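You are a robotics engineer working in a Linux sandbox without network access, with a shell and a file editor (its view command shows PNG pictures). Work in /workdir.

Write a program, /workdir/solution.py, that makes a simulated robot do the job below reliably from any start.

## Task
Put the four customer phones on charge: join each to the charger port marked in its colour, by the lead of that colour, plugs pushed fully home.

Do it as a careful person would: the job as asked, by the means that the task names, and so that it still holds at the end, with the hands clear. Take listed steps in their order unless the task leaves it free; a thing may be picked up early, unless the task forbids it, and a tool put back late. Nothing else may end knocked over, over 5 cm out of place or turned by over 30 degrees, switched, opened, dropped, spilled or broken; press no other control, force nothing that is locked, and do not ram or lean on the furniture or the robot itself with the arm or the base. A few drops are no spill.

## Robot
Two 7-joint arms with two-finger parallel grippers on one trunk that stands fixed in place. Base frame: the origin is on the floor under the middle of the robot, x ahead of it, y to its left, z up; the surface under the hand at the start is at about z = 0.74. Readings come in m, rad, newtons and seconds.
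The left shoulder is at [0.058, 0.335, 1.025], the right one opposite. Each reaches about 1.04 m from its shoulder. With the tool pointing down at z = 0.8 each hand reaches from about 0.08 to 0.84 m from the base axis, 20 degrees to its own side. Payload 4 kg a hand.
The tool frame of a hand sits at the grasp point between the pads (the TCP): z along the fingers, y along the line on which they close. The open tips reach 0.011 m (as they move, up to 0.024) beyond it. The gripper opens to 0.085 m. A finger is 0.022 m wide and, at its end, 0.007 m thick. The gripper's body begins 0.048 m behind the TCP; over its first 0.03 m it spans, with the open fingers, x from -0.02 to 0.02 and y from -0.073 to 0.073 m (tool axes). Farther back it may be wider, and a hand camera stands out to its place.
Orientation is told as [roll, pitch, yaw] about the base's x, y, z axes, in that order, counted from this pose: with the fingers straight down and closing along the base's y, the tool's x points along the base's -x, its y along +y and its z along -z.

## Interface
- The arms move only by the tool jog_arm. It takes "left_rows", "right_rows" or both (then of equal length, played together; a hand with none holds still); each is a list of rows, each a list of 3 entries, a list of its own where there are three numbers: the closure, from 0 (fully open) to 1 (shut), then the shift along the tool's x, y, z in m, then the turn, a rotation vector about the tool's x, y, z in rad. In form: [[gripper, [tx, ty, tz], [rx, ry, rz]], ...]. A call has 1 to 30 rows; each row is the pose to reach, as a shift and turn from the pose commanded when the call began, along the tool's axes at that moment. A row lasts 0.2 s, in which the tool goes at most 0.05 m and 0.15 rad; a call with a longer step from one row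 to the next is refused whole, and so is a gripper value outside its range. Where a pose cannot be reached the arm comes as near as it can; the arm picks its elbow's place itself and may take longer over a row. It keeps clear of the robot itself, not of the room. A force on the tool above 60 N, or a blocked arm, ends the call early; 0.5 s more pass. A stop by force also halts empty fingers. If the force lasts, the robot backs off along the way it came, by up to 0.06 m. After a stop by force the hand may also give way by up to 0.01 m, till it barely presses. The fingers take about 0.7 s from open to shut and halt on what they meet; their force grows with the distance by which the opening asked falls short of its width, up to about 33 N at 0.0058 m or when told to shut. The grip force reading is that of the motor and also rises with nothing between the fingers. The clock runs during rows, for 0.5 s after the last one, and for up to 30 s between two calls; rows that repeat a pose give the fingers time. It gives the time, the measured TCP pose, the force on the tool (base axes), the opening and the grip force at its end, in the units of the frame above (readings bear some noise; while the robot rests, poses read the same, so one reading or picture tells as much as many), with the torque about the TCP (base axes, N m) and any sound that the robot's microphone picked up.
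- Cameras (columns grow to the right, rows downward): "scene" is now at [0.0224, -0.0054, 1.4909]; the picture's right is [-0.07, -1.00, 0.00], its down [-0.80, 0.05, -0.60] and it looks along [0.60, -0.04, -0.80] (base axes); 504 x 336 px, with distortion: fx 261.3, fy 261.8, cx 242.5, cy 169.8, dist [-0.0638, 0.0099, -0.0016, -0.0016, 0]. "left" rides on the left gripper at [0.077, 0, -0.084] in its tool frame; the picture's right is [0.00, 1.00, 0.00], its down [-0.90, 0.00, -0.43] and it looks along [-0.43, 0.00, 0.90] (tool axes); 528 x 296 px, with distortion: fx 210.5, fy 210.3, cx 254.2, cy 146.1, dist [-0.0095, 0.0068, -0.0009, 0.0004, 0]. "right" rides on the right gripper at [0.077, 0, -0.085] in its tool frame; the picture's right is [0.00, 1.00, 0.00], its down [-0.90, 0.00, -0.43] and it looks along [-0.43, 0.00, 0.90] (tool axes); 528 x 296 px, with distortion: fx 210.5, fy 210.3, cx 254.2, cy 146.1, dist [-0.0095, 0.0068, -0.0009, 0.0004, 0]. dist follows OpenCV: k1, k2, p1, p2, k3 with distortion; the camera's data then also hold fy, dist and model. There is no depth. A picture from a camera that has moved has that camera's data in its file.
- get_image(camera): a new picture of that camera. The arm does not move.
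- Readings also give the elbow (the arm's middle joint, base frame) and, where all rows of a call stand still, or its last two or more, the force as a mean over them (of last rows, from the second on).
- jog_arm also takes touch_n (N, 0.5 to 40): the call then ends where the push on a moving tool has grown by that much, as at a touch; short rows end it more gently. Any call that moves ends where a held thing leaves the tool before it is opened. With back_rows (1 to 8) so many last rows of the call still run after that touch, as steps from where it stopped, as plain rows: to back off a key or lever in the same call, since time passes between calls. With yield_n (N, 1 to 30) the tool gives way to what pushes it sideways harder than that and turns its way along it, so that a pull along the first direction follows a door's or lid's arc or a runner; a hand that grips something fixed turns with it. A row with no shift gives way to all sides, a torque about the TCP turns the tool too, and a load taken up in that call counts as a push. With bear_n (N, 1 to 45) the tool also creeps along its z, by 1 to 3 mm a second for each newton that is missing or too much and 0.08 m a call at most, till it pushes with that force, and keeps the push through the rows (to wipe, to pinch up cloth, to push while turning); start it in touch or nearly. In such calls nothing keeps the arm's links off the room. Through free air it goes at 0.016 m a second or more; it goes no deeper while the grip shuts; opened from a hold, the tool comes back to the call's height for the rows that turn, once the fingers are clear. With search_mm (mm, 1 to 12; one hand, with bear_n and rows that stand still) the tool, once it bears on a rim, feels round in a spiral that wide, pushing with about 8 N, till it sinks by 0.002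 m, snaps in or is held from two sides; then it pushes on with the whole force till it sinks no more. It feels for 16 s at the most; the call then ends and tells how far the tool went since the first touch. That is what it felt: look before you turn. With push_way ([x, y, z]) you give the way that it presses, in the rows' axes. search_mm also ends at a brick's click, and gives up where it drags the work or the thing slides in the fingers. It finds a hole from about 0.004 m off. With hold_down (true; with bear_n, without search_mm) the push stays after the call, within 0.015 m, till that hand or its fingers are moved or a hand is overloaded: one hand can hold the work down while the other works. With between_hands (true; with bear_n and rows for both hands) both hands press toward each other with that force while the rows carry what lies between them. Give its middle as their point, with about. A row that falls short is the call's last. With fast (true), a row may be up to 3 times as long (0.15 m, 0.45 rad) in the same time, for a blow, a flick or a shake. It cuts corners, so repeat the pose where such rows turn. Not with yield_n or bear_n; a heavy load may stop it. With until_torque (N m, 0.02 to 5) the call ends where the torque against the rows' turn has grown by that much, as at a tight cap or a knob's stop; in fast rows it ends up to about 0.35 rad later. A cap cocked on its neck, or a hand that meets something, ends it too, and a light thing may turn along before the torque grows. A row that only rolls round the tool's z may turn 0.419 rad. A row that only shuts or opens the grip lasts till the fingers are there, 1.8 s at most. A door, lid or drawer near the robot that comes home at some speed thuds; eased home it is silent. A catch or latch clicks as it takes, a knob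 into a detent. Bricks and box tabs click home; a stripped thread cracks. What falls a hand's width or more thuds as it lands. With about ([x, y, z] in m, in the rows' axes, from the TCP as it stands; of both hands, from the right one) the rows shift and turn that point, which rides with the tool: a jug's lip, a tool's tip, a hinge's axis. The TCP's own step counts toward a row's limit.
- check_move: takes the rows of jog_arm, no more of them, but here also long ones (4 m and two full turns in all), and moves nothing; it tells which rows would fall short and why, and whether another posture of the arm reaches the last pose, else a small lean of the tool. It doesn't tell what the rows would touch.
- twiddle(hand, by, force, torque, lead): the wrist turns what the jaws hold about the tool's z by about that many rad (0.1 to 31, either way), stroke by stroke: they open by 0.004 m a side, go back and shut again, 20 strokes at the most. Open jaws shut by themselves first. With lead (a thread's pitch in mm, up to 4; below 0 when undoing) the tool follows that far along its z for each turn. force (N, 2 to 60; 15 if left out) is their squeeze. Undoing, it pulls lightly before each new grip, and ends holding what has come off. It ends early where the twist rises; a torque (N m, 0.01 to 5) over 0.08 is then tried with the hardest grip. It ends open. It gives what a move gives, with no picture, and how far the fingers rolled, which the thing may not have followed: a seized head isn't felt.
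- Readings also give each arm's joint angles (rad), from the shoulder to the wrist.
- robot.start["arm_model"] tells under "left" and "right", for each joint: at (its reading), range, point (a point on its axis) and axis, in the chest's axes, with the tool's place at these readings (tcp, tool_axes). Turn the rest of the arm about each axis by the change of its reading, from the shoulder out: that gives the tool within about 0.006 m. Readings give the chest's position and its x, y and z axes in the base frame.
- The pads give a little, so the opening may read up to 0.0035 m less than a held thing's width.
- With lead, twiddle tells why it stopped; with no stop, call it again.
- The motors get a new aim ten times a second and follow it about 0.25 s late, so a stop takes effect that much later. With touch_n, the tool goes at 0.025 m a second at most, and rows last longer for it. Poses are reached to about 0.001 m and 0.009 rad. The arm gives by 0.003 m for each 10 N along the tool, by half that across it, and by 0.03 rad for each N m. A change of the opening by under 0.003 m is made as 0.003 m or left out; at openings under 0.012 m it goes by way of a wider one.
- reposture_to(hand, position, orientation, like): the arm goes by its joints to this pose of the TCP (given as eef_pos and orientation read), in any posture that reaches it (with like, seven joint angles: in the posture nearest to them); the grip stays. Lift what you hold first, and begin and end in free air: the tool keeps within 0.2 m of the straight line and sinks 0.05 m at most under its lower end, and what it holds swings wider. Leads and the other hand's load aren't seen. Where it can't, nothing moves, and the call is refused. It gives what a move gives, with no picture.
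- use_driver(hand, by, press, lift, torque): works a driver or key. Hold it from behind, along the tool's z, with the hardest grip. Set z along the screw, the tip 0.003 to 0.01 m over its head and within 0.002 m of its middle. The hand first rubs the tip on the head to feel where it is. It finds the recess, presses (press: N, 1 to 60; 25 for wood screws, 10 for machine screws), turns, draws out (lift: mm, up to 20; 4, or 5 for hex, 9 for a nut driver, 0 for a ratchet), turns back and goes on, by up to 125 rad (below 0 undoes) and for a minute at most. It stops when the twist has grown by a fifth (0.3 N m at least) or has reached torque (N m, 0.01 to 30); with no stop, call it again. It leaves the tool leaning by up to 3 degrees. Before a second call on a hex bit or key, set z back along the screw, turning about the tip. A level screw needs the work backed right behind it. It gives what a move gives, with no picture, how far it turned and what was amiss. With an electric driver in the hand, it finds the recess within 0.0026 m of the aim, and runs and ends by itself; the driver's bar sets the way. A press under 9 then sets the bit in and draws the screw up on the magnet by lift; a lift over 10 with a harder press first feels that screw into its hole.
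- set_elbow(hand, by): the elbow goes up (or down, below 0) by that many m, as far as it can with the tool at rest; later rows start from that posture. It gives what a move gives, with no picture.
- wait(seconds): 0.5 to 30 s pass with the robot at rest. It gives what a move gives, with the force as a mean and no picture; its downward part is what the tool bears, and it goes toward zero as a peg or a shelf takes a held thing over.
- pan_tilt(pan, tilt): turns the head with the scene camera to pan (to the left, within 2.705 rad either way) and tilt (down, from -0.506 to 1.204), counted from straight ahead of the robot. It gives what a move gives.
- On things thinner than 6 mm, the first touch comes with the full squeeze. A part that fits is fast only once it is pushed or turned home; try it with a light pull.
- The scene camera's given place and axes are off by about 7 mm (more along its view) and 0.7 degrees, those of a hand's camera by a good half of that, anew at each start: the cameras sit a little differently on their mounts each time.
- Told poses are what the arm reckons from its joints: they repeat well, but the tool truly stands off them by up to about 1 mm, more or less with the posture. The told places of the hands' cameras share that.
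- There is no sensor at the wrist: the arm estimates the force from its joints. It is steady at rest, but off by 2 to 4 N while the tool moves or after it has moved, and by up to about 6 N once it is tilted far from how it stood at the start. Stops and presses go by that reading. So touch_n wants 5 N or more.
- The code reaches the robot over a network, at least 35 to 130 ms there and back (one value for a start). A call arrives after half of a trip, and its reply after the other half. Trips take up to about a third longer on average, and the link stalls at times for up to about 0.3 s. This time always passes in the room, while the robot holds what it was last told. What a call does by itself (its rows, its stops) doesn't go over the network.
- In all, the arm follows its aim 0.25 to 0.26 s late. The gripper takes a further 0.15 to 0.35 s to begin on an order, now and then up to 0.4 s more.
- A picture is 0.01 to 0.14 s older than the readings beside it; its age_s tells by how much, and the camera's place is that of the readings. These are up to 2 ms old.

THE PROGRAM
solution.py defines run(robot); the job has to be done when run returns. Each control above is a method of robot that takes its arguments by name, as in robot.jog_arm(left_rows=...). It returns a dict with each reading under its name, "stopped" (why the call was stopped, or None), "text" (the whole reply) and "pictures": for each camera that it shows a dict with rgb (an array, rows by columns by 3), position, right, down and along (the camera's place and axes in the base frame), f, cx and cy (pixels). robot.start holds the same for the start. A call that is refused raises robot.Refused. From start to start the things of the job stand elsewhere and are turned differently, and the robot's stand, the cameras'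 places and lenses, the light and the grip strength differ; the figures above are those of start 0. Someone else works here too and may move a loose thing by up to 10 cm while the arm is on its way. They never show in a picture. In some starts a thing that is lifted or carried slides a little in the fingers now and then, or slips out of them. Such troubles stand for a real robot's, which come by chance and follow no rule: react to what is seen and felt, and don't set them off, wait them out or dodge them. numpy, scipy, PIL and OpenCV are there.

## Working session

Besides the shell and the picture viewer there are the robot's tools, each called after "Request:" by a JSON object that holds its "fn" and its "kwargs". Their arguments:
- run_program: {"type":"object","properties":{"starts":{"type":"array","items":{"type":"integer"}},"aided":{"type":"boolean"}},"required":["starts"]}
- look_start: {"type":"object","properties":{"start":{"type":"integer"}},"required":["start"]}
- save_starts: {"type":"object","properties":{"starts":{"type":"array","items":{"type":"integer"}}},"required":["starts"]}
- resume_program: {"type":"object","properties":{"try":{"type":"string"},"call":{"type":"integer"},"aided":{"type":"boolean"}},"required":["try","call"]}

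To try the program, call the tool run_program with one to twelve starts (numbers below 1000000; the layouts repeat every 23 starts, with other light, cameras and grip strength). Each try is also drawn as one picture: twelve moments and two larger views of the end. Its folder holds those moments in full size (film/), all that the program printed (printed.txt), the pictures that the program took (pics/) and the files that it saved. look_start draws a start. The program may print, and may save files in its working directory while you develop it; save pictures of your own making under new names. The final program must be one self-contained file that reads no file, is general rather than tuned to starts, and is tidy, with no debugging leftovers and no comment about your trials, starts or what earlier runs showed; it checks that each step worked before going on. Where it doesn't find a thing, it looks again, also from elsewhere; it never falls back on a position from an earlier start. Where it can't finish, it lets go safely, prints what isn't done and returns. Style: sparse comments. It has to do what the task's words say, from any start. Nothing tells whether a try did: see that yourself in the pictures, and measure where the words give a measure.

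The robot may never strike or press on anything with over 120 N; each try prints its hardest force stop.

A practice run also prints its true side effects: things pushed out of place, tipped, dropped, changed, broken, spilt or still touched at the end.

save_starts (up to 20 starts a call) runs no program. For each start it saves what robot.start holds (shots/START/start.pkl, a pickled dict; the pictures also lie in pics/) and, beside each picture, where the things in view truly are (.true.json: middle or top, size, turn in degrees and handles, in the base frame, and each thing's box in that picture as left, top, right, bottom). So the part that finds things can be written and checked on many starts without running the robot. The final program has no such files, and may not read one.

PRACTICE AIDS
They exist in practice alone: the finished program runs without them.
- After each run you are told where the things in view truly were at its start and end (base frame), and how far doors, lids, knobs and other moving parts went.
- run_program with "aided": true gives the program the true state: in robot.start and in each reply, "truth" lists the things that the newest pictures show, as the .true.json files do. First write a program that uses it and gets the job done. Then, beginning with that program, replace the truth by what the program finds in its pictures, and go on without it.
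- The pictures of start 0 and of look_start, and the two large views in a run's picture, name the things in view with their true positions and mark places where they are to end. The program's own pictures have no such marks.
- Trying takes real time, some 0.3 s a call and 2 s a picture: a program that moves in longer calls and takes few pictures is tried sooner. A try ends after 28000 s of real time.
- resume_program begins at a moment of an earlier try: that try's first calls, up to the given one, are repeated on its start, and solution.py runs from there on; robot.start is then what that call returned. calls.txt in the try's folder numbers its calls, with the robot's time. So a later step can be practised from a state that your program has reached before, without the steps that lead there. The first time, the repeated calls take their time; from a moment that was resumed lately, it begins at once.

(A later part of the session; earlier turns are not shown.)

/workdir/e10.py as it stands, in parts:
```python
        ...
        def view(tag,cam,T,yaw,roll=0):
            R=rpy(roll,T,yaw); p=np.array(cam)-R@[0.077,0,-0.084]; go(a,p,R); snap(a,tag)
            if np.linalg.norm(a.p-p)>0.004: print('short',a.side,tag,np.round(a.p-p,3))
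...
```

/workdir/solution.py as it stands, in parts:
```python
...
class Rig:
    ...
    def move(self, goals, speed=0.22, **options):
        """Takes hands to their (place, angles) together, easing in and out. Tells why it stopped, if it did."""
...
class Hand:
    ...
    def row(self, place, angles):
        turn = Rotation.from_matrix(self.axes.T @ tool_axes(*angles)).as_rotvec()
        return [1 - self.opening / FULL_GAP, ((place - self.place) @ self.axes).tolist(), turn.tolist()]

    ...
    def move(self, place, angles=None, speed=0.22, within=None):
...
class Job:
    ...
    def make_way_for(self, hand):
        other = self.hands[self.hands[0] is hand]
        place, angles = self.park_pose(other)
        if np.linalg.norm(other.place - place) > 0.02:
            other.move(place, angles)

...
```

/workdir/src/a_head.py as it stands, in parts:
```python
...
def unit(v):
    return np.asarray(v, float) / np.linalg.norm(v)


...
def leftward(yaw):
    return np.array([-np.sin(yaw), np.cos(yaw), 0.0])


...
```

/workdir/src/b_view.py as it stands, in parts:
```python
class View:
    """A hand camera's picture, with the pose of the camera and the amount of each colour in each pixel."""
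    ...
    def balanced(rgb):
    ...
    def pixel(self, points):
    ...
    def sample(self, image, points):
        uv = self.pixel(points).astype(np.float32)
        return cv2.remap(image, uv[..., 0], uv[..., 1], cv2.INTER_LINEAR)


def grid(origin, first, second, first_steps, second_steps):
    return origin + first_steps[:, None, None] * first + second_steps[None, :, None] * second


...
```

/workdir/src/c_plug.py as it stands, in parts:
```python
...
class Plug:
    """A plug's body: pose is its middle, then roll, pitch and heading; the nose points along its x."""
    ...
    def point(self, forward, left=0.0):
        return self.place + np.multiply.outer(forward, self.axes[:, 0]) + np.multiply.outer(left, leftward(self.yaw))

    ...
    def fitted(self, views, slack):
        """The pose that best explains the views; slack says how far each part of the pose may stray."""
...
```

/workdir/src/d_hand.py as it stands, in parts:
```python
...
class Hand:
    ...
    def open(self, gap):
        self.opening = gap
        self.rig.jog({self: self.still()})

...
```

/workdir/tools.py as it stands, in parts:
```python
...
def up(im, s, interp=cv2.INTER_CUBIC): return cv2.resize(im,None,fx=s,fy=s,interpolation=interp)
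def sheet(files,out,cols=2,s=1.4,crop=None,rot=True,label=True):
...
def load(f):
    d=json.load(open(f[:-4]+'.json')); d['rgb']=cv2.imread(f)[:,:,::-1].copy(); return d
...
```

```bash
cd /workdir && for s in 0 1 4 10; do echo == $s; grep -h -E "choose|lay|straighten" runs/020_start$s/full.txt | cut -d'|' -f1; done; cat > maps.py <<'E'
import sys,glob
from tools import *
d=sys.argv[1]; fs=sorted(glob.glob(d+'/map*.png'))
if len(sys.argv)>2: fs=fs[int(sys.argv[2]):int(sys.argv[3])]
sheet(fs,'v/a.png',cols=3,s=0.75,rot=False)
E
python maps.py runs/020_start4
```

```text
== 0
  88 choose yellow wide [562.8 -19.1 747.3] yaw 32  crowd 0.00 
 105 lay [569.9 -86.9 759.4]
 139 choose red small [586.4  28.5 747. ] yaw -9 edge crowd 0.00 
 139 straighten left 0 -0.35 0 [534.8 -44.9 759.4]
 160 choose green wide [633.1 247.3 743.5] yaw 26  crowd 0.00 
 170 choose red small [586.3  28.8 747.4] yaw -9 edge crowd 0.00 
 170 straighten left 0 -0.35 0 [534.8 -44.9 759.4]
 190 choose blue pin [ 575.1 -226.7  744. ] yaw -17  crowd 0.00 
 206 lay [549.8 -54.2 759.4]
 244 choose blue wide [552.4 -48.7 749.7] yaw -100 edge crowd 0.00 
 244 straighten right 0 0 0 [544.8 -49.2 759.4]
 280 choose green wide [633.1 247.1 743.5] yaw 26  crowd 0.00 
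== 1
  90 choose yellow wide [554.8 -13.2 744.4] yaw -10  crowd 0.00 
 108 lay [568.8 -86.1 759. ]
 146 choose yellow pin [592.6 -98.9 744.8] yaw -14  crowd 0.00 
 196 choose red wide [557.8  90.2 744. ] yaw -1  crowd 0.00 
 213 lay [548.7 -24.1 759. ]
 253 choose red small [570.2 -48.4 743.1] yaw -31  crowd 0.06 
 295 choose blue wide [ 541.9 -157.9  744.8] yaw -16  crowd 0.00 
 295 straighten right 0 -0.35 0 [563.7  -8.3 759. ]
 330 choose blue wide [564.9 -10.4 744.3] yaw 20  crowd 0.00 
 346 lay [568.7  28.7 759. ]
 386 choose blue pin [566.7 -13.8 744.5] yaw -40  crowd 0.00 
 433 choose green wide [569.9 215.3 743.4] yaw 32  crowd 0.00 
 442 choose green small [599.2 171.7 743. ] yaw 32  crowd 0.00 
 456 lay [ 508.8 -102.7  759. ]
 503 choose green wide [547.5 -81.8 745.1] yaw -102  crowd 0.00 
 522 lay [ 563.9 -209.   759. ]
 564 choose green small [ 575.  -159.4  744. ] yaw -86  crowd 0.05 
 589 choose green small [ 575.1 -159.6  743.8] yaw -86  crowd 0.03 
== 4
  91 choose blue wide [ 624.1 -220.6  744. ] yaw -13  crowd 0.00 
  91 straighten right 0 -0.35 0 [ 538.2 -152.4  759. ]
 131 choose yellow pin [ 584.1 -120.8  744.7] yaw -7  crowd 0.00 
 149 lay [ 567.7 -305.2  759. ]
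 190 choose yellow wide [ 555.6 -286.2  748.5] yaw 47 edge crowd 0.05 
 190 straighten right 0 -0.35 0 [ 568.  -230.2  759. ]
 216 choose yellow wide [ 555.6 -286.1  748.8] yaw 46 edge crowd 0.06 
 216 straighten right 0 -0.35 0 [ 568.  -230.2  759. ]
 241 choose yellow wide [ 563.  -293.1  743.5] yaw 114  crowd 0.00 
 241 straighten right 3.141592653589793 -0.35 0 [ 567.7 -305.2  759. ]
 291 choose red wide [599.7  21.5 744.1] yaw 33  crowd 0.00 
 309 lay [568.5 -73.5 759. ]
 350 choose red small [585.4 -90.7 743.8] yaw -19  crowd 0.00 
 397 choose yellow wide [ 571.3 -290.5  743.8] yaw 45  crowd 0.00 
 450 choose green wide [670.  177.5 743.4] yaw 22  crowd 0.00 
 460 choose blue wide [ 542.6 -152.5  743.7] yaw 37  crowd 0.00 
 460 straighten right 0 -0.35 0 [568.5 -57.5 759. ]
 496 choose green small [690.9 129.5 743. ] yaw 21  crowd 0.00 
 512 lay [ 528.2 -146.3  759. ]
 558 choose green wide [ 561.4 -121.4  747.9] yaw -132 edge crowd 0.00 
 570 choose blue wide [570.7 -59.4 744.1] yaw 21  crowd 0.00 
 586 lay [568.6 -20.7 759. ]
== 10
  89 choose blue wide [ 592.3 -149.6  745.4] yaw 22  crowd 0.00 
  89 straighten right 0 -0.35 0 [524.   -8.3 758.8]
 128 choose blue wide [525.4  -9.5 745.9] yaw 25  crowd 0.00 
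 145 lay [568.9  23.9 758.8]
 183 choose blue pin [565.6  -1.8 746.7] yaw -33  crowd 0.00 
 232 choose red wide [603.2 111.  745.1] yaw -6  crowd 0.01 
 248 lay [ 569.2 -119.   758.8]
 290 choose red small [ 573.3 -151.4  745.3] yaw -58  crowd 0.00 
 290 straighten right 0 -0.35 0 [ 569.2 -119.   758.8]
 328 choose red small [ 571.4 -118.6  745.9] yaw -35 edge crowd 0.00 
 328 straighten right 0 -0.35 0 [ 569.2 -119.   758.8]
 350 choose red small [ 571.1 -118.6  746. ] yaw -35 edge crowd 0.00 
 350 straighten right 0 -0.35 0 [ 569.2 -119.   758.8]
 372 choose yellow wide [584.9 -27.4 745.8] yaw 11  crowd 0.01 
 386 lay [ 569.4 -171.   758.8]
 424 choose yellow pin [ 586.3 -160.9  746.3] yaw -33  crowd 0.00 
 472 choose green wide [515.4 115.5 744.8] yaw 15  crowd 0.00 
 487 lay [ 564.4 -193.8  758.8]
 530 choose green small [ 561.3 -203.9  742.7] yaw -40  crowd 0.00 
 578 choose red small [ 571.7 -117.3  745.1] yaw -46  crowd 0.20 
```

View /workdir/v/a.png

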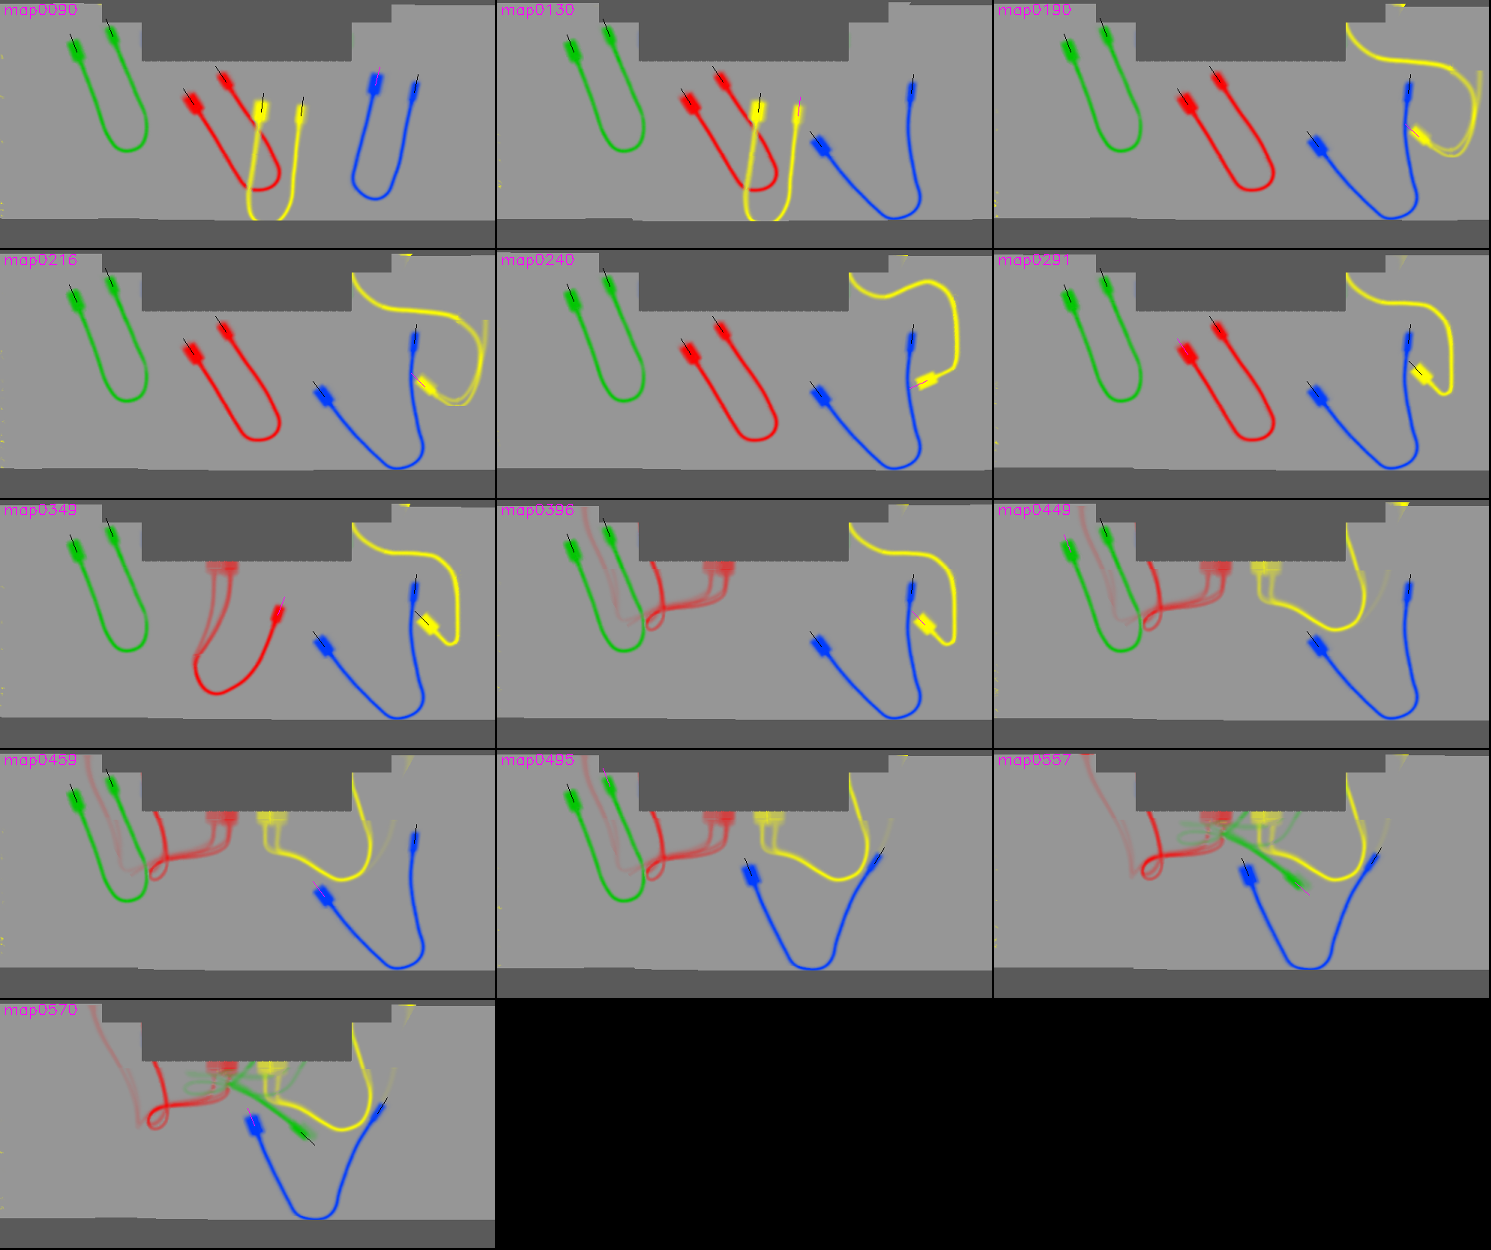

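```bash
cd /workdir && python - <<'E'
import pickle,numpy as np
np.set_printoptions(precision=3,suppress=True,linewidth=200)
s=pickle.load(open('shots/0/start.pkl','rb'))
m=s['arm_model']
print(m['left'].keys() if isinstance(m['left'],dict) else type(m['left']))
for side in m:
    print(side)
    for k,v in m[side].items():
        if isinstance(v,list) and isinstance(v[0],dict):
            for j in v: print('  ',j)
        else: print(k,v)
print([k for k in s])
E
grep -h hover runs/020_start{1,4,10}/full.txt | cut -c1-70 | paste - - 
```

```text
dict_keys(['at', 'range', 'point', 'axis', 'slides', 'tcp', 'tool_axes'])
left
at [-0.4201, 0.44488, -0.88, 1.57184, 0.35029, 1.2905, 2.63143]
range [[-3.05433, 3.05433], [-2.19911, 2.19911], [-3.05433, 3.05433], [0.03491, 2.53073], [-3.05433, 3.05433], [-2.04204, 2.04204], [-3.05433, 3.05433]]
point [[0.06, 0.33, -0.1284], [0.0578, 0.3349, 0.0], [0.1379, 0.3776, 0.1899], [0.2181, 0.4091, 0.3819], [0.3906, 0.3057, 0.3267], [0.4794, 0.2558, 0.2975], [0.4794, 0.2553, 0.1301]]
axis [[0.0, 0.0, -1.0], [-0.4078, 0.9131, 0.0], [0.3929, 0.1755, 0.9027], [0.3755, 0.8654, -0.3317], [0.839, -0.4695, -0.2751], [0.4878, 0.8729, -0.0019], [0.0004, -0.0024, -1.0]]
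slides [False, False, False, False, False, False, False]
tcp [0.4795, 0.2549, -0.012]
tool_axes [[-1.0, -0.0006, -0.0004], [-0.0006, 1.0, -0.0024], [0.0004, -0.0024, -1.0]]
right
at [-0.36338, 0.56444, -1.05854, 1.41599, 0.48887, 1.4385, 2.4473]
range [[-3.05433, 3.05433], [-2.19911, 2.19911], [-3.05433, 3.05433], [0.03491, 2.53073], [-3.05433, 3.05433], [-2.04204, 2.04204], [-3.05433, 3.05433]]
point [[0.06, -0.33, -0.1284], [0.0581, -0.335, 0.0], [0.161, -0.381, 0.1777], [0.2629, -0.4164, 0.3585], [0.4192, -0.2804, 0.3346], [0.5002, -0.2135, 0.321], [0.5004, -0.213, 0.1535]]
axis [[0.0, 0.0, 1.0], [0.3554, 0.9347, 0.0], [-0.5, 0.1901, -0.8449], [-0.5142, 0.7199, 0.4663], [-0.7656, -0.6303, 0.1288], [-0.6355, 0.7721, 0.0007], [-0.002, -0.0025, 1.0]]
slides [False, False, False, False, False, False, False]
tcp [0.5007, -0.2126, 0.0115]
tool_axes [[-1.0, 0.0057, -0.002], [0.0056, 1.0, 0.0026], [0.002, 0.0025, -1.0]]
['stopped', 'text', 'time_s', 'left_eef_pos', 'left_orientation', 'left_ft_force', 'left_ft_torque', 'left_finger_gap', 'left_grasp_force', 'left_joint angles', 'left_elbow', 'right_eef_pos', 'right_orientation', 'right_ft_force', 'right_ft_torque', 'right_finger_gap', 'right_grasp_force', 'right_joint angles', 'right_elbow', 'chest position', 'chest axes', 'head pan, tilt', 'pictures', 'arm_model']
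 103 hover right mis 0.011 true [-1.4  1.1  0.4] p0	 158 hover right mis 0.009 true [-0.6  0.4 -0.1] p0
 207 hover left mis 0.009 true [-2.3 -0.2  0.9] p0	 264 hover left mis 0.010 true [-1.4  0.1  0.6] p0
 305 hover right mis 0.009 true [-0.8  0.5  0.4] p0	 340 hover left mis 0.009 true [-1.1  0.1  0.9] p0
 396 hover left mis 0.008 true [-0.9  0.2  0.4] p0	 452 hover left mis 0.015 true [-1.  -0.5  0.6] p0
 516 hover right mis 0.011 true [-0.8  1.   0.4] p0	 600 hover right mis 0.096 true [-4.   1.2  0.1] p0
 106 hover right mis 0.008 true [-0.5 -0.4  0.4] p0	 144 hover right mis 0.006 true [-1.2  0.3 -0.1] p0
 256 hover right mis 0.051 true [4.9 0.  0.4] p0	 304 hover left mis 0.012 true [-0.9 -0.4  0.8] p0
 361 hover left mis 0.008 true [-1.1  0.6  0.5] p0	 409 hover right mis 0.011 true [-1.6 -0.1  1.4] p0
 472 hover right mis 0.009 true [-0.6  0.2  0.4] p0	 507 hover left mis 0.012 true [-0.5 -0.4  0.5] p0
 582 hover left mis 0.011 true [-1.  -0.3  0.8] p0	 103 hover right mis 0.011 true [-0.7  0.1  0.6] p0
 141 hover left mis 0.008 true [-0.9  0.   0.6] p0	 196 hover left mis 0.010 true [-0.1  0.8  1.2] p2
 244 hover left mis 0.007 true [-0.8  0.4  0.6] p0	 303 hover right mis 0.011 true [-2.  -0.6  1.3] p1
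 382 hover right mis 0.012 true [-1.9 -0.2  0.6] p0	 435 hover right mis 0.010 true [-1.1 -0.4  0.1] p0
 482 hover right mis 0.008 true [-2.1 -0.7  0.6] p0	 540 hover right mis 0.010 true [-0.6 -0.5  0.3] p0
 589 hover left mis 0.017 true [-1.   0.6  0.3] p0	
```

```bash
cd /workdir && cat > e11.py <<'E'
def run(robot):
    job = Job(robot); rig = job.rig
    for hand in job.hands:
        job.make_way_for(hand)
        hand.move(np.array([.52, .13*hand.sign, .93]), [0, -.05, 0])
        print(hand.side, np.round(rig.reading[hand.side + '_joint angles'], 2))
        def chk(*poses):
            return robot.check_move(**{hand.side + '_rows': [hand.row(np.array(p), np.array(a)) for p, a in poses]})['text']
        s = hand.sign
        for pitch in (-.35, -.55, -.75):
            for x, z in ((.645, .786), (.71, .82)):
                print(pitch, x, ''.join('X' if 'short' in chk(([x, -y*s, z], [0, pitch, 0])) else '.' for y in np.arange(0, .25, .02)))
        print(chk(([.66, -.094*s, .806], [0, -.35, 0]))[:600])
        for y in (.2, .1, 0, -.1):
            for pitch in (-.35, 0):
                print('y', y, pitch, ''.join('X' if 'short' in chk(([.58, y*s, .83], [0, pitch/2, a*s/2]), ([.58, y*s, .766], [0, pitch, a*s])) else ('0' if abs(a)<.01 else '.') for a in np.arange(-3, 3.01, .25)))
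        print(chk(([.58, .073*s, .766], [0, -.35, 1.43*s]))[:600])
E
cat src/[a-e]_*.py e11.py > solution.py
```

```text
(no output)
```

Request:
{"fn": "run_program", "kwargs": {"starts": [0]}}

```text
start 0: the program ran to its end; ended at 37 s after 564 calls; force stops 0; side effects: none; picture: runs/021_start0/film.png
truly, at the start (base frame, m): green charging lead middle [0.564, 0.187, 0.742]; green wide plug middle [0.633, 0.25, 0.744], turned -64.0 degrees; green small plug middle [0.657, 0.203, 0.743], turned -64.0 degrees; red charging lead middle [0.502, 0.071, 0.742]; red wide plug middle [0.594, 0.081, 0.744], turned -100.0 degrees; red small plug middle [0.586, 0.03, 0.743], turned -100.0 degrees; yellow charging lead middle [0.5, -0.087, 0.742]; yellow wide plug middle [0.563, -0.018, 0.744], turned -59.0 degrees; yellow pin plug middle [0.593, -0.061, 0.744], turned -59.0 degrees; blue charging lead middle [0.494, -0.177, 0.742]; blue wide plug middle [0.588, -0.177, 0.744], turned -106.0 degrees; blue pin plug middle [0.577, -0.228, 0.744], turned -106.0 degrees; inner frame middle [0.485, 0.392, 0.759], turned -90.0 degrees; teal battery middle [0.569, 0.392, 0.758], turned -90.0 degrees; frame rest middle [0.569, 0.392, 0.75], turned -90.0 degrees; rose gold cover middle [0.651, 0.392, 0.759], turned -90.0 degrees
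truly, at the end (base frame, m): green charging lead middle [0.564, 0.187, 0.742]; green wide plug middle [0.633, 0.25, 0.744], turned -64.0 degrees; green small plug middle [0.657, 0.203, 0.743], turned -64.0 degrees; red charging lead middle [0.502, 0.071, 0.742]; red wide plug middle [0.594, 0.081, 0.744], turned -100.0 degrees; red small plug middle [0.586, 0.03, 0.743], turned -100.0 degrees; yellow charging lead middle [0.5, -0.087, 0.742]; yellow wide plug middle [0.563, -0.018, 0.744], turned -59.0 degrees; yellow pin plug middle [0.593, -0.061, 0.744], turned -59.0 degrees; blue charging lead middle [0.494, -0.177, 0.742]; blue wide plug middle [0.588, -0.177, 0.744], turned -106.0 degrees; blue pin plug middle [0.577, -0.228, 0.744], turned -106.0 degrees; inner frame middle [0.485, 0.392, 0.759], turned -90.0 degrees; teal battery middle [0.569, 0.392, 0.758], turned -90.0 degrees; square camera middle [0.467, 0.498, 0.76], turned -90.0 degrees; frame rest middle [0.569, 0.392, 0.75], turned -90.0 degrees
left [-0.04  0.65 -0.77  1.52  0.52  1.13  2.3 ]
-0.35 0.645 ............X
-0.35 0.71 .........XXXX
-0.55 0.645 .............
-0.55 0.71 ............X
-0.75 0.645 .............
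-0.75 0.71 .............
every row is in reach
y 0.2 -0.35 XXXXXXXX....0............
y 0.2 0 XXXXXXXX....0............
y 0.1 -0.35 XXXXXXXX....0............
y 0.1 0 XXXXXXXX....0............
y 0 -0.35 XXXXXXX.....0............
y 0 0 XXXXXXXX....0............
y -0.1 -0.35 XXXXXXX.....0.....XXXXXXX
y -0.1 0 XXXXXXXX....0............
every row is in reach
right [-0.11  0.72 -0.93  1.52  0.64  1.18  2.21]
-0.35 0.645 ............X
-0.35 0.71 .........XXXX
-0.55 0.645 .............
-0.55 0.71 ............X
-0.75 0.645 .............
-0.75 0.71 .............
every row is in reach
y 0.2 -0.35 XXXXXXXX....0............
y 0.2 0 XXXXXXXX....0............
y 0.1 -0.35 XXXXXXXX....0............
y 0.1 0 XXXXXXXX....0............
y 0 -0.35 XXXXXXX.....0............
y 0 0 XXXXXXXX....0............
y -0.1 -0.35 XXXXXXX.....0.....XXXXXXX
y -0.1 0 XXXXXXXX....0............
every row is in reach
```

```bash
cd /workdir && cat > t10.py <<'E'
import sys,glob,pickle
exec(open('src/a_head.py').read()+open('src/b_view.py').read()+open('src/c_plug.py').read())
np.set_printoptions(precision=1,suppress=True,linewidth=200)
for f in sorted(glob.glob(sys.argv[1]+'*/log.pkl')):
    print(f)
    for l in pickle.load(open(f,'rb')):
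        if l['tag'] not in('gripped','staged'): continue
        v=View(l['pic'],l['mount']); e=Plug(*l['e'])
        g=e.fitted([v],[.001,.001,.001,0,.1,0])
        ray=unit(e.place-v.place); perp=np.cross(ray,leftward(e.yaw))
        d=(g.place-e.place)*1000
        tr=l['tr']
        s='' if tr is None else 'true perp %.1f along %.1f p %.0f'%((tr[:3]-e.place)@perp*1000,(tr[:3]-e.place)@ray*1000,np.degrees(tr[4]-e.pose[4]))
        print('  %4.0f %s %-6s %-5s perp %4.1f along %4.1f pitch %5.1f mis %.3f  '%(l['t'],l['tag'][:2],e.colour,e.kind,d@perp,d@ray,np.degrees(g.pose[4]-e.pose[4]),g.misfit),s)
E
python t10.py runs/020
```

```text
runs/020_start0/log.pkl
   105 gr yellow wide  perp -0.0 along -1.3 pitch  -3.5 mis 0.021   true perp -0.1 along -0.7 p 0
   119 st yellow wide  perp  0.5 along -2.2 pitch  -1.9 mis 0.012   true perp -0.8 along -1.1 p 0
   206 gr blue   pin   perp -0.0 along -0.5 pitch  -3.0 mis 0.012   true perp -0.2 along -1.7 p 0
   222 st blue   pin   perp  0.4 along  0.9 pitch   1.3 mis 0.028   true perp -0.7 along -1.5 p 0
   262 gr blue   wide  perp  1.3 along 62.7 pitch -25.2 mis 0.898   true perp 0.9 along 0.4 p 0
runs/020_start1/log.pkl
   108 gr yellow wide  perp  0.4 along -5.7 pitch  -0.6 mis 0.023   true perp -0.4 along -1.2 p 0
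   123 st yellow wide  perp  0.1 along -5.0 pitch  -0.3 mis 0.019   true perp 0.1 along -1.3 p 0
   165 gr yellow pin   perp  0.1 along -1.3 pitch  -0.9 mis 0.023   true perp 0.4 along -1.0 p 0
   170 st yellow pin   perp  1.3 along -0.1 pitch  -9.8 mis 0.057   true perp -0.2 along -0.7 p -0
   213 gr red    wide  perp  0.1 along -3.5 pitch  -0.6 mis 0.011   true perp -0.6 along -2.4 p 0
   228 st red    wide  perp  0.4 along -2.9 pitch  -1.5 mis 0.011   true perp -0.3 along -2.5 p 0
   268 gr red    small perp -0.1 along  1.1 pitch  -3.0 mis 0.025   true perp 0.5 along -2.1 p 0
   275 st red    small perp  0.5 along  2.5 pitch  -4.0 mis 0.017   true perp -0.4 along -2.5 p 0
   310 gr blue   wide  perp -0.1 along -2.6 pitch  -1.5 mis 0.013   true perp -0.1 along -0.8 p 0
   346 gr blue   wide  perp  0.1 along -2.1 pitch  -2.1 mis 0.015   true perp 0.1 along -1.4 p 0
   360 st blue   wide  perp  0.2 along -1.8 pitch  -1.7 mis 0.011   true perp -0.1 along -1.6 p 0
   401 gr blue   pin   perp -0.1 along -0.2 pitch  -2.0 mis 0.012   true perp 0.6 along -1.5 p 0
   407 st blue   pin   perp  0.7 along  7.1 pitch  -1.3 mis 0.040   true perp -0.6 along -1.5 p 0
   456 gr green  small perp  0.1 along  8.4 pitch  -8.2 mis 0.062   true perp 0.7 along -1.8 p 0
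   474 st green  small perp  1.0 along  9.2 pitch  -3.9 mis 0.038   true perp 1.1 along -1.5 p -0
   522 gr green  wide  perp  0.3 along  1.5 pitch  -2.7 mis 0.023   true perp -0.2 along -0.9 p 0
   541 st green  wide  perp -0.2 along -1.0 pitch  -2.2 mis 0.010   true perp 0.5 along -0.6 p -0
   605 gr green  small perp  0.0 along  4.8 pitch  -3.9 mis 0.071   true perp -1.3 along -4.0 p 0
   612 st green  small perp  0.0 along  8.8 pitch  -5.0 mis 0.038   true perp -1.8 along -3.8 p 0
runs/020_start10/log.pkl
   108 gr blue   wide  perp -0.2 along -3.5 pitch  -1.7 mis 0.016   true perp -0.5 along -1.7 p 0
   145 gr blue   wide  perp  0.0 along -1.2 pitch  -2.3 mis 0.016   true perp -0.0 along -1.0 p 0
   160 st blue   wide  perp  0.4 along -1.1 pitch  -1.9 mis 0.009   true perp 0.0 along -0.8 p -0
   201 gr blue   pin   perp -0.2 along  0.2 pitch  -2.8 mis 0.013   true perp 0.9 along -0.7 p 1
   207 st blue   pin   perp  1.2 along  5.9 pitch   1.4 mis 0.046   true perp 0.9 along -0.7 p 1
   248 gr red    wide  perp -0.1 along -2.2 pitch  -0.7 mis 0.009   true perp 0.1 along -0.8 p 0
   266 st red    wide  perp  0.1 along -0.9 pitch  -2.0 mis 0.009   true perp -0.0 along -0.7 p -0
   309 gr red    small perp  0.1 along  0.7 pitch  -1.3 mis 0.024   true perp -0.1 along -2.4 p 1
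   386 gr yellow wide  perp  0.1 along -4.3 pitch  -1.8 mis 0.016   true perp -0.1 along -1.1 p 0
   403 st yellow wide  perp  0.3 along -3.0 pitch  -2.0 mis 0.014   true perp 0.4 along -1.4 p 0
   439 gr yellow pin   perp  0.2 along -0.7 pitch  -1.0 mis 0.029   true perp 0.2 along -1.5 p 0
   445 st yellow pin   perp  1.2 along  0.1 pitch  -2.9 mis 0.050   true perp -0.1 along -1.2 p -0
   487 gr green  wide  perp -0.2 along -1.9 pitch  -1.7 mis 0.015   true perp -0.3 along -1.9 p 0
   505 st green  wide  perp  0.4 along -1.1 pitch  -1.4 mis 0.034   true perp 0.2 along -2.3 p -0
   547 gr green  small perp -0.0 along  0.3 pitch  -1.4 mis 0.022   true perp 0.4 along -1.7 p 0
   554 st green  small perp  0.9 along  7.9 pitch  -0.2 mis 0.039   true perp 0.4 along -0.8 p 0
   594 gr red    small perp -0.1 along -0.1 pitch  -3.1 mis 0.027   true perp 0.8 along -1.5 p 0
   602 st red    small perp -0.1 along  0.2 pitch  -4.9 mis 0.049   true perp 0.0 along -1.6 p -0
runs/020_start4/log.pkl
   111 gr blue   wide  perp -0.1 along -3.5 pitch  -0.7 mis 0.011   true perp 0.0 along -0.6 p 0
   149 gr yellow pin   perp  0.1 along -0.5 pitch  -1.0 mis 0.016   true perp 0.0 along -1.5 p 0
   166 st yellow pin   perp  0.7 along -0.5 pitch  -1.6 mis 0.059   true perp -0.1 along -0.9 p -0
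   263 gr yellow wide  perp  0.4 along -3.5 pitch  10.7 mis 0.105   true perp -2.8 along -4.6 p 0
   309 gr red    wide  perp  0.4 along -1.2 pitch  -2.0 mis 0.019   true perp 0.1 along -1.2 p 0
   325 st red    wide  perp  1.0 along -3.1 pitch  -0.7 mis 0.011   true perp 0.8 along -1.2 p -0
   366 gr red    small perp  0.1 along -0.7 pitch  -2.9 mis 0.016   true perp 0.6 along -1.8 p 0
   373 st red    small perp  0.7 along  0.5 pitch  -1.7 mis 0.013   true perp 0.6 along -1.9 p 0
   415 gr yellow wide  perp  0.3 along -3.7 pitch  -1.5 mis 0.013   true perp 0.2 along -2.1 p 0
   422 st yellow wide  perp  0.8 along -4.3 pitch  -1.0 mis 0.029   true perp 0.7 along -2.0 p 0
   476 gr blue   wide  perp  0.2 along -2.1 pitch  -1.2 mis 0.013   true perp -0.0 along -0.7 p 0
   512 gr green  small perp  0.2 along  6.4 pitch  -5.3 mis 0.053   true perp 0.9 along -1.3 p 0
   529 st green  small perp  0.9 along  3.6 pitch   0.9 mis 0.028   true perp 0.7 along -1.6 p -0
   586 gr blue   wide  perp  0.2 along -2.0 pitch  -1.5 mis 0.013   true perp 0.0 along -1.3 p 0
   601 st blue   wide  perp  1.0 along -2.2 pitch  -0.1 mis 0.009   true perp 0.5 along -1.6 p -0
```

```bash
cd /workdir && cat > t11.py <<'E'
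import sys,glob,pickle
from tools import *
exec(open('src/a_head.py').read()+open('src/b_view.py').read()+open('src/c_plug.py').read())
ims=[]
for f in sys.argv[1:]:
    for l in pickle.load(open(f+'/log.pkl','rb')):
        if l['tag'] not in('gripped','staged','front') or l['e'][1]=='wide': continue
        v=View(l['pic'],l['mount']); e=Plug(*l['e'])
        u0,v0=v.pixel(e.place).astype(int)
        im=(np.clip(View.balanced(l['pic']['rgb']/np.float32(255)),0,1)**.7*255).astype(np.uint8)[v0-35:v0+45,u0-19:u0+20,::-1]
        im=np.ascontiguousarray(up(im,4)[::-1,::-1]); cv2.putText(im,'%d %s'%(l['t'],l['tag'][:2]),(2,310),0,.5,(255,0,255)); ims.append(im)
sheet(ims[:27],'v/a.png',cols=9,s=1,rot=False)
E
python t11.py runs/020_start1 runs/020_start4
```

```text
(no output)
```

View /workdir/v/a.png

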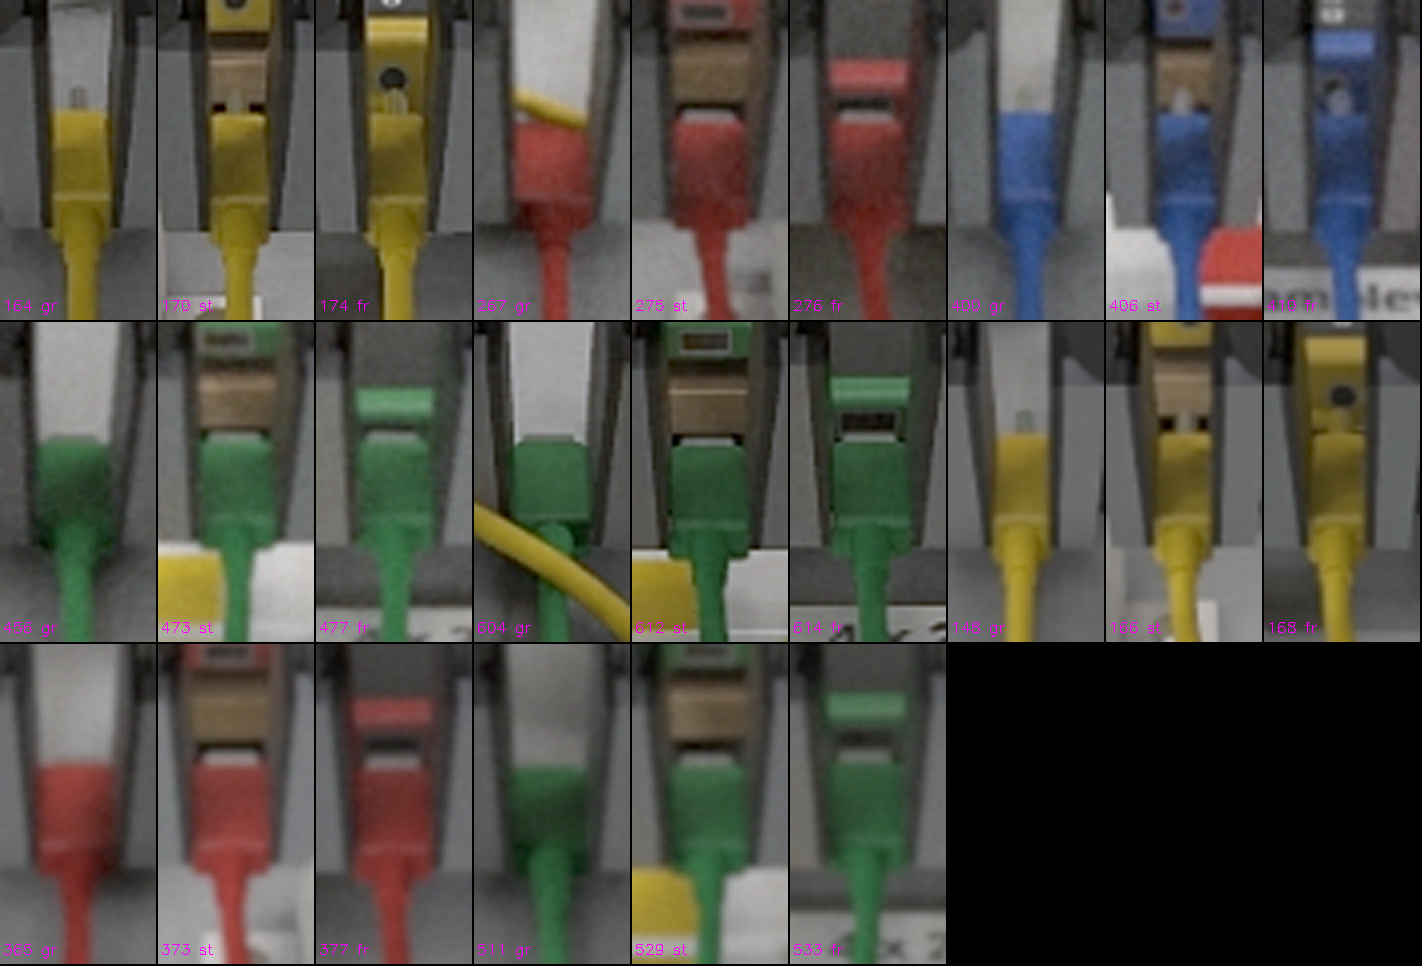

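```bash
cd /workdir && cat > t12.py <<'E'
import sys,glob,pickle
exec(open('src/a_head.py').read()+open('src/b_view.py').read()+open('src/c_plug.py').read())
np.set_printoptions(precision=1,suppress=True,linewidth=200)
Z=dict(red=.795,green=.795,blue=.7975,yellow=.798)
for f in sorted(glob.glob(sys.argv[1]+'*/log.pkl')):
    print(f)
    for l in pickle.load(open(f,'rb')):
        if l['tag']!='front': continue
        e=Plug(*l['e']); tr=l['tr']; z=.759 if e.kind=='wide' else Z[e.colour]
        print('  %4.0f %-6s %-5s port'%(l['t'],e.colour,e.kind),l['port']*1000,'port z err %.1f'%((l['port'][2]-z)*1000),'true',tr[:3]*1000,'true z err %.1f'%((tr[2]-z)*1000), 'ang',np.degrees(l['angles']))
E
python t12.py runs/020; grep ready runs/020*/full.txt
```

```text
runs/020_start0/log.pkl
   121 yellow wide  port [660.  -31.2 759.3] port z err 0.3 true [631.5 -30.  760. ] true z err 1.0 ang [  0.  -19.9   0.2]
   223 blue   pin   port [723.8  47.1 798.3] port z err 0.8 true [691.  47. 798.] true z err 0.5 ang [ -0.2 -20.2   0.1]
runs/020_start1/log.pkl
   126 yellow wide  port [658.8 -31.3 758.9] port z err -0.1 true [630.5 -31.  760. ] true z err 1.0 ang [  0.4 -20.   -0.2]
   174 yellow pin   port [ 722.5 -141.5  798. ] port z err -0.0 true [ 691. -141.  798.] true z err 0.0 ang [  0.  -20.1   0.1]
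   232 red    wide  port [659.   31.  759.3] port z err 0.3 true [630.5  31.  760. ] true z err 1.0 ang [  0.1 -20.3   0.3]
   277 red    small port [722.6 140.8 794.9] port z err -0.1 true [699. 141. 797.] true z err 2.0 ang [ -0.1 -20.    0.2]
   364 blue   wide  port [659.   93.8 759.4] port z err 0.4 true [631.5  94.  761. ] true z err 2.0 ang [  0.3 -19.9  -0.1]
   410 blue   pin   port [722.8  46.8 798.1] port z err 0.6 true [691.  46. 799.] true z err 1.5 ang [  0.2 -20.4  -0.1]
   478 green  small port [723.  -47.5 795.2] port z err 0.2 true [700. -47. 797.] true z err 2.0 ang [  0.  -20.2  -0.2]
   545 green  wide  port [658.7 -94.4 758.9] port z err -0.1 true [631.5 -94.  760. ] true z err 1.0 ang [  0.  -19.9   0. ]
   614 green  small port [722.6 -47.6 794.7] port z err -0.3 true [697. -47. 796.] true z err 1.0 ang [  0.1 -20.3   0.2]
runs/020_start10/log.pkl
   163 blue   wide  port [658.3  94.1 758.7] port z err -0.3 true [630.5  94.  760. ] true z err 1.0 ang [  0.2 -20.3   0.1]
   210 blue   pin   port [722.3  47.2 797.2] port z err -0.3 true [692.   47.  798.1] true z err 0.6 ang [  0.  -20.    0.3]
   270 red    wide  port [658.3  31.2 758.9] port z err -0.1 true [629.5  31.  760. ] true z err 1.0 ang [ -0.3 -20.2   0.1]
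   405 yellow wide  port [659.1 -30.6 758.8] port z err -0.2 true [630.5 -31.  759. ] true z err 0.0 ang [  0.3 -20.    0.2]
   449 yellow pin   port [ 723.  -140.5  797.9] port z err -0.1 true [ 691. -140.  799.] true z err 1.0 ang [ -0.1 -20.6   0.1]
   509 green  wide  port [659.1 -93.6 758.8] port z err -0.2 true [629.5 -94.  760. ] true z err 1.0 ang [  0.1 -31.2   0.4]
   558 green  small port [722.9 -46.5 794.3] port z err -0.7 true [699. -47. 795.] true z err 0.0 ang [  0.3 -20.2   0.1]
   605 red    small port [722.5 141.4 793.6] port z err -1.4 true [700. 141. 794.] true z err -1.0 ang [ -0.2 -31.8   0.3]
runs/020_start4/log.pkl
   169 yellow pin   port [ 721.9 -190.9  798.3] port z err 0.3 true [ 691. -191.  798.] true z err 0.0 ang [  0.1 -20.3  -0.2]
   328 red    wide  port [657.9 -18.8 759.2] port z err 0.2 true [629.5 -18.  761. ] true z err 2.0 ang [ -0.2 -20.   -0.5]
   377 red    small port [721.   90.5 794.4] port z err -0.6 true [698.  91. 796.] true z err 1.0 ang [  0.5 -19.7  -0.5]
   426 yellow wide  port [658.5 -81.  759.1] port z err 0.1 true [628.5 -81.  760. ] true z err 1.0 ang [  0.2 -19.7  -0.1]
   533 green  small port [721.9 -96.9 794.4] port z err -0.6 true [699. -97. 795.] true z err 0.0 ang [ -0.1 -19.8   0. ]
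   605 blue   wide  port [657.9  44.  759.2] port z err 0.2 true [630.5  45.  760. ] true z err 1.0 ang [ -0.2 -19.7   0.1]
runs/020_start0/full.txt:  81 ready [(np.float64(0.7393), array([658.1,  30.3, 758.8])), (np.float64(0.7397), array([659.9,  31.1, 759.3]))] small
runs/020_start1/full.txt:  84 ready [(np.float64(0.7391), array([659. ,  31. , 759.3])), (np.float64(0.7396), array([658.8,  30.8, 759. ]))] small
runs/020_start10/full.txt:  82 ready [(np.float64(0.7394), array([658.3,  31.2, 758.9])), (np.float64(0.7394), array([658.9,  31.6, 758.9]))] small
runs/020_start4/full.txt:  84 ready [(np.float64(0.7392), array([657.9, -18.8, 759.2])), (np.float64(0.7396), array([658.6, -19. , 758.9]))] small
```

```bash
cd /workdir && cat > t13.py <<'E'
import sys,glob,pickle
exec(open('src/a_head.py').read()+open('src/b_view.py').read()+open('src/c_plug.py').read())
np.set_printoptions(precision=1,suppress=True,linewidth=200)
def ends(p,view):
    L,W,H=p.shape[:3]; steps=np.arange(-0.012,0.012,0.00025); out=[]
    for sign,lefts,up in ((1,np.linspace(-W/2+.002,W/2-.002,5),H/2),(-1,np.array([-1,1])*(W/2-.0012),-H/2)):
        pts=grid(p.point(sign*L/2)+up*p.axes[:,2],sign*p.axes[:,0],p.axes[:,1],steps,lefts)
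        prof=ndimage.gaussian_filter1d(view.sample(view.chroma[p.colour],pts).mean(1),3)
        g=-np.gradient(np.log(prof+0.06)); g=-np.gradient(prof)
        k=np.argmax(g); w=np.clip(g-0.5*g[k],0,None)*(np.abs(steps-steps[k])<.003)
        out.append(sign*np.average(steps,weights=w)*1000)
    return np.array(out)
for f in sorted(glob.glob(sys.argv[1]+'*/log.pkl')):
    print(f)
    for l in pickle.load(open(f,'rb')):
        if l['tag'] not in('gripped','staged'): continue
        v=View(l['pic'],l['mount']); e=Plug(*l['e'])
        ray=unit(e.place-v.place); perp=np.cross(ray,leftward(e.yaw))
        tr=l['tr']; tp=(tr[:3]-e.place)@perp*1000
        if l['tag']=='gripped': ref=ends(e,v); tp0=tp
        else: print('  %4.0f %-6s %-5s'%(l['t'],e.colour,e.kind),ref,ends(e,v),'diff',ends(e,v)-ref,'true dperp %.1f'%(tp-tp0))
E
python t13.py runs/020
```

```text
runs/020_start0/log.pkl
   119 yellow wide  [0.3 1. ] [0.3 1.4] diff [0.  0.4] true dperp -0.7
   222 blue   pin   [-0.2  1.5] [-0.5  4.1] diff [-0.3  2.5] true dperp -0.5
runs/020_start1/log.pkl
   123 yellow wide  [-0.   1.2] [-0.6  0.5] diff [-0.6 -0.6] true dperp 0.5
   170 yellow pin   [-0.8  1.4] [-1.  1.] diff [-0.2 -0.4] true dperp -0.7
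   228 red    wide  [-0.3  1.1] [-0.1  0.9] diff [ 0.2 -0.1] true dperp 0.3
   275 red    small [-2.   0.6] [0.2 1.2] diff [2.3 0.6] true dperp -0.9
   360 blue   wide  [0.  1.5] [0.1 1.1] diff [ 0.  -0.4] true dperp -0.2
   407 blue   pin   [-0.7  1. ] [-0.3  2.9] diff [0.4 1.9] true dperp -1.3
   474 green  small [0.5 1.4] [0.9 2.6] diff [0.4 1.2] true dperp 0.4
   541 green  wide  [0.1 6.1] [-0.5  0.5] diff [-0.7 -5.6] true dperp 0.7
   612 green  small [-0.4  9.7] [-0.7  1.7] diff [-0.2 -8.1] true dperp -0.5
runs/020_start10/log.pkl
   160 blue   wide  [-0.1  1.9] [0.2 1.5] diff [ 0.3 -0.3] true dperp 0.1
   207 blue   pin   [-0.6  1.7] [0.  4.2] diff [0.7 2.5] true dperp 0.0
   266 red    wide  [-0.6  0.7] [-0.8  0.9] diff [-0.2  0.2] true dperp -0.2
   403 yellow wide  [-0.5  1.2] [-0.4  0.9] diff [ 0.1 -0.3] true dperp 0.5
   445 yellow pin   [-0.7 -0.1] [0.1 1.7] diff [0.8 1.9] true dperp -0.3
   505 green  wide  [-0.7  1.2] [0.6 1.5] diff [1.4 0.3] true dperp 0.5
   554 green  small [-0.7  0.9] [-0.2  3.5] diff [0.5 2.6] true dperp 0.0
   602 red    small [-0.8  0.7] [ 0.4 -0.3] diff [ 1.2 -1. ] true dperp -0.8
runs/020_start4/log.pkl
   166 yellow pin   [-0.6  1.3] [-0.4  1.3] diff [ 0.2 -0. ] true dperp -0.1
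   325 red    wide  [0.3 2.1] [1.1 2.1] diff [ 0.8 -0. ] true dperp 0.7
   373 red    small [-0.2  0.9] [0.2 1.7] diff [0.4 0.8] true dperp -0.0
   422 yellow wide  [0.1 1.1] [0.7 1.5] diff [0.7 0.5] true dperp 0.5
   529 green  small [-0.1  1.3] [0.1 3.4] diff [0.2 2.1] true dperp -0.2
   601 blue   wide  [0.2 2.1] [1.1 2.4] diff [0.9 0.3] true dperp 0.5
```

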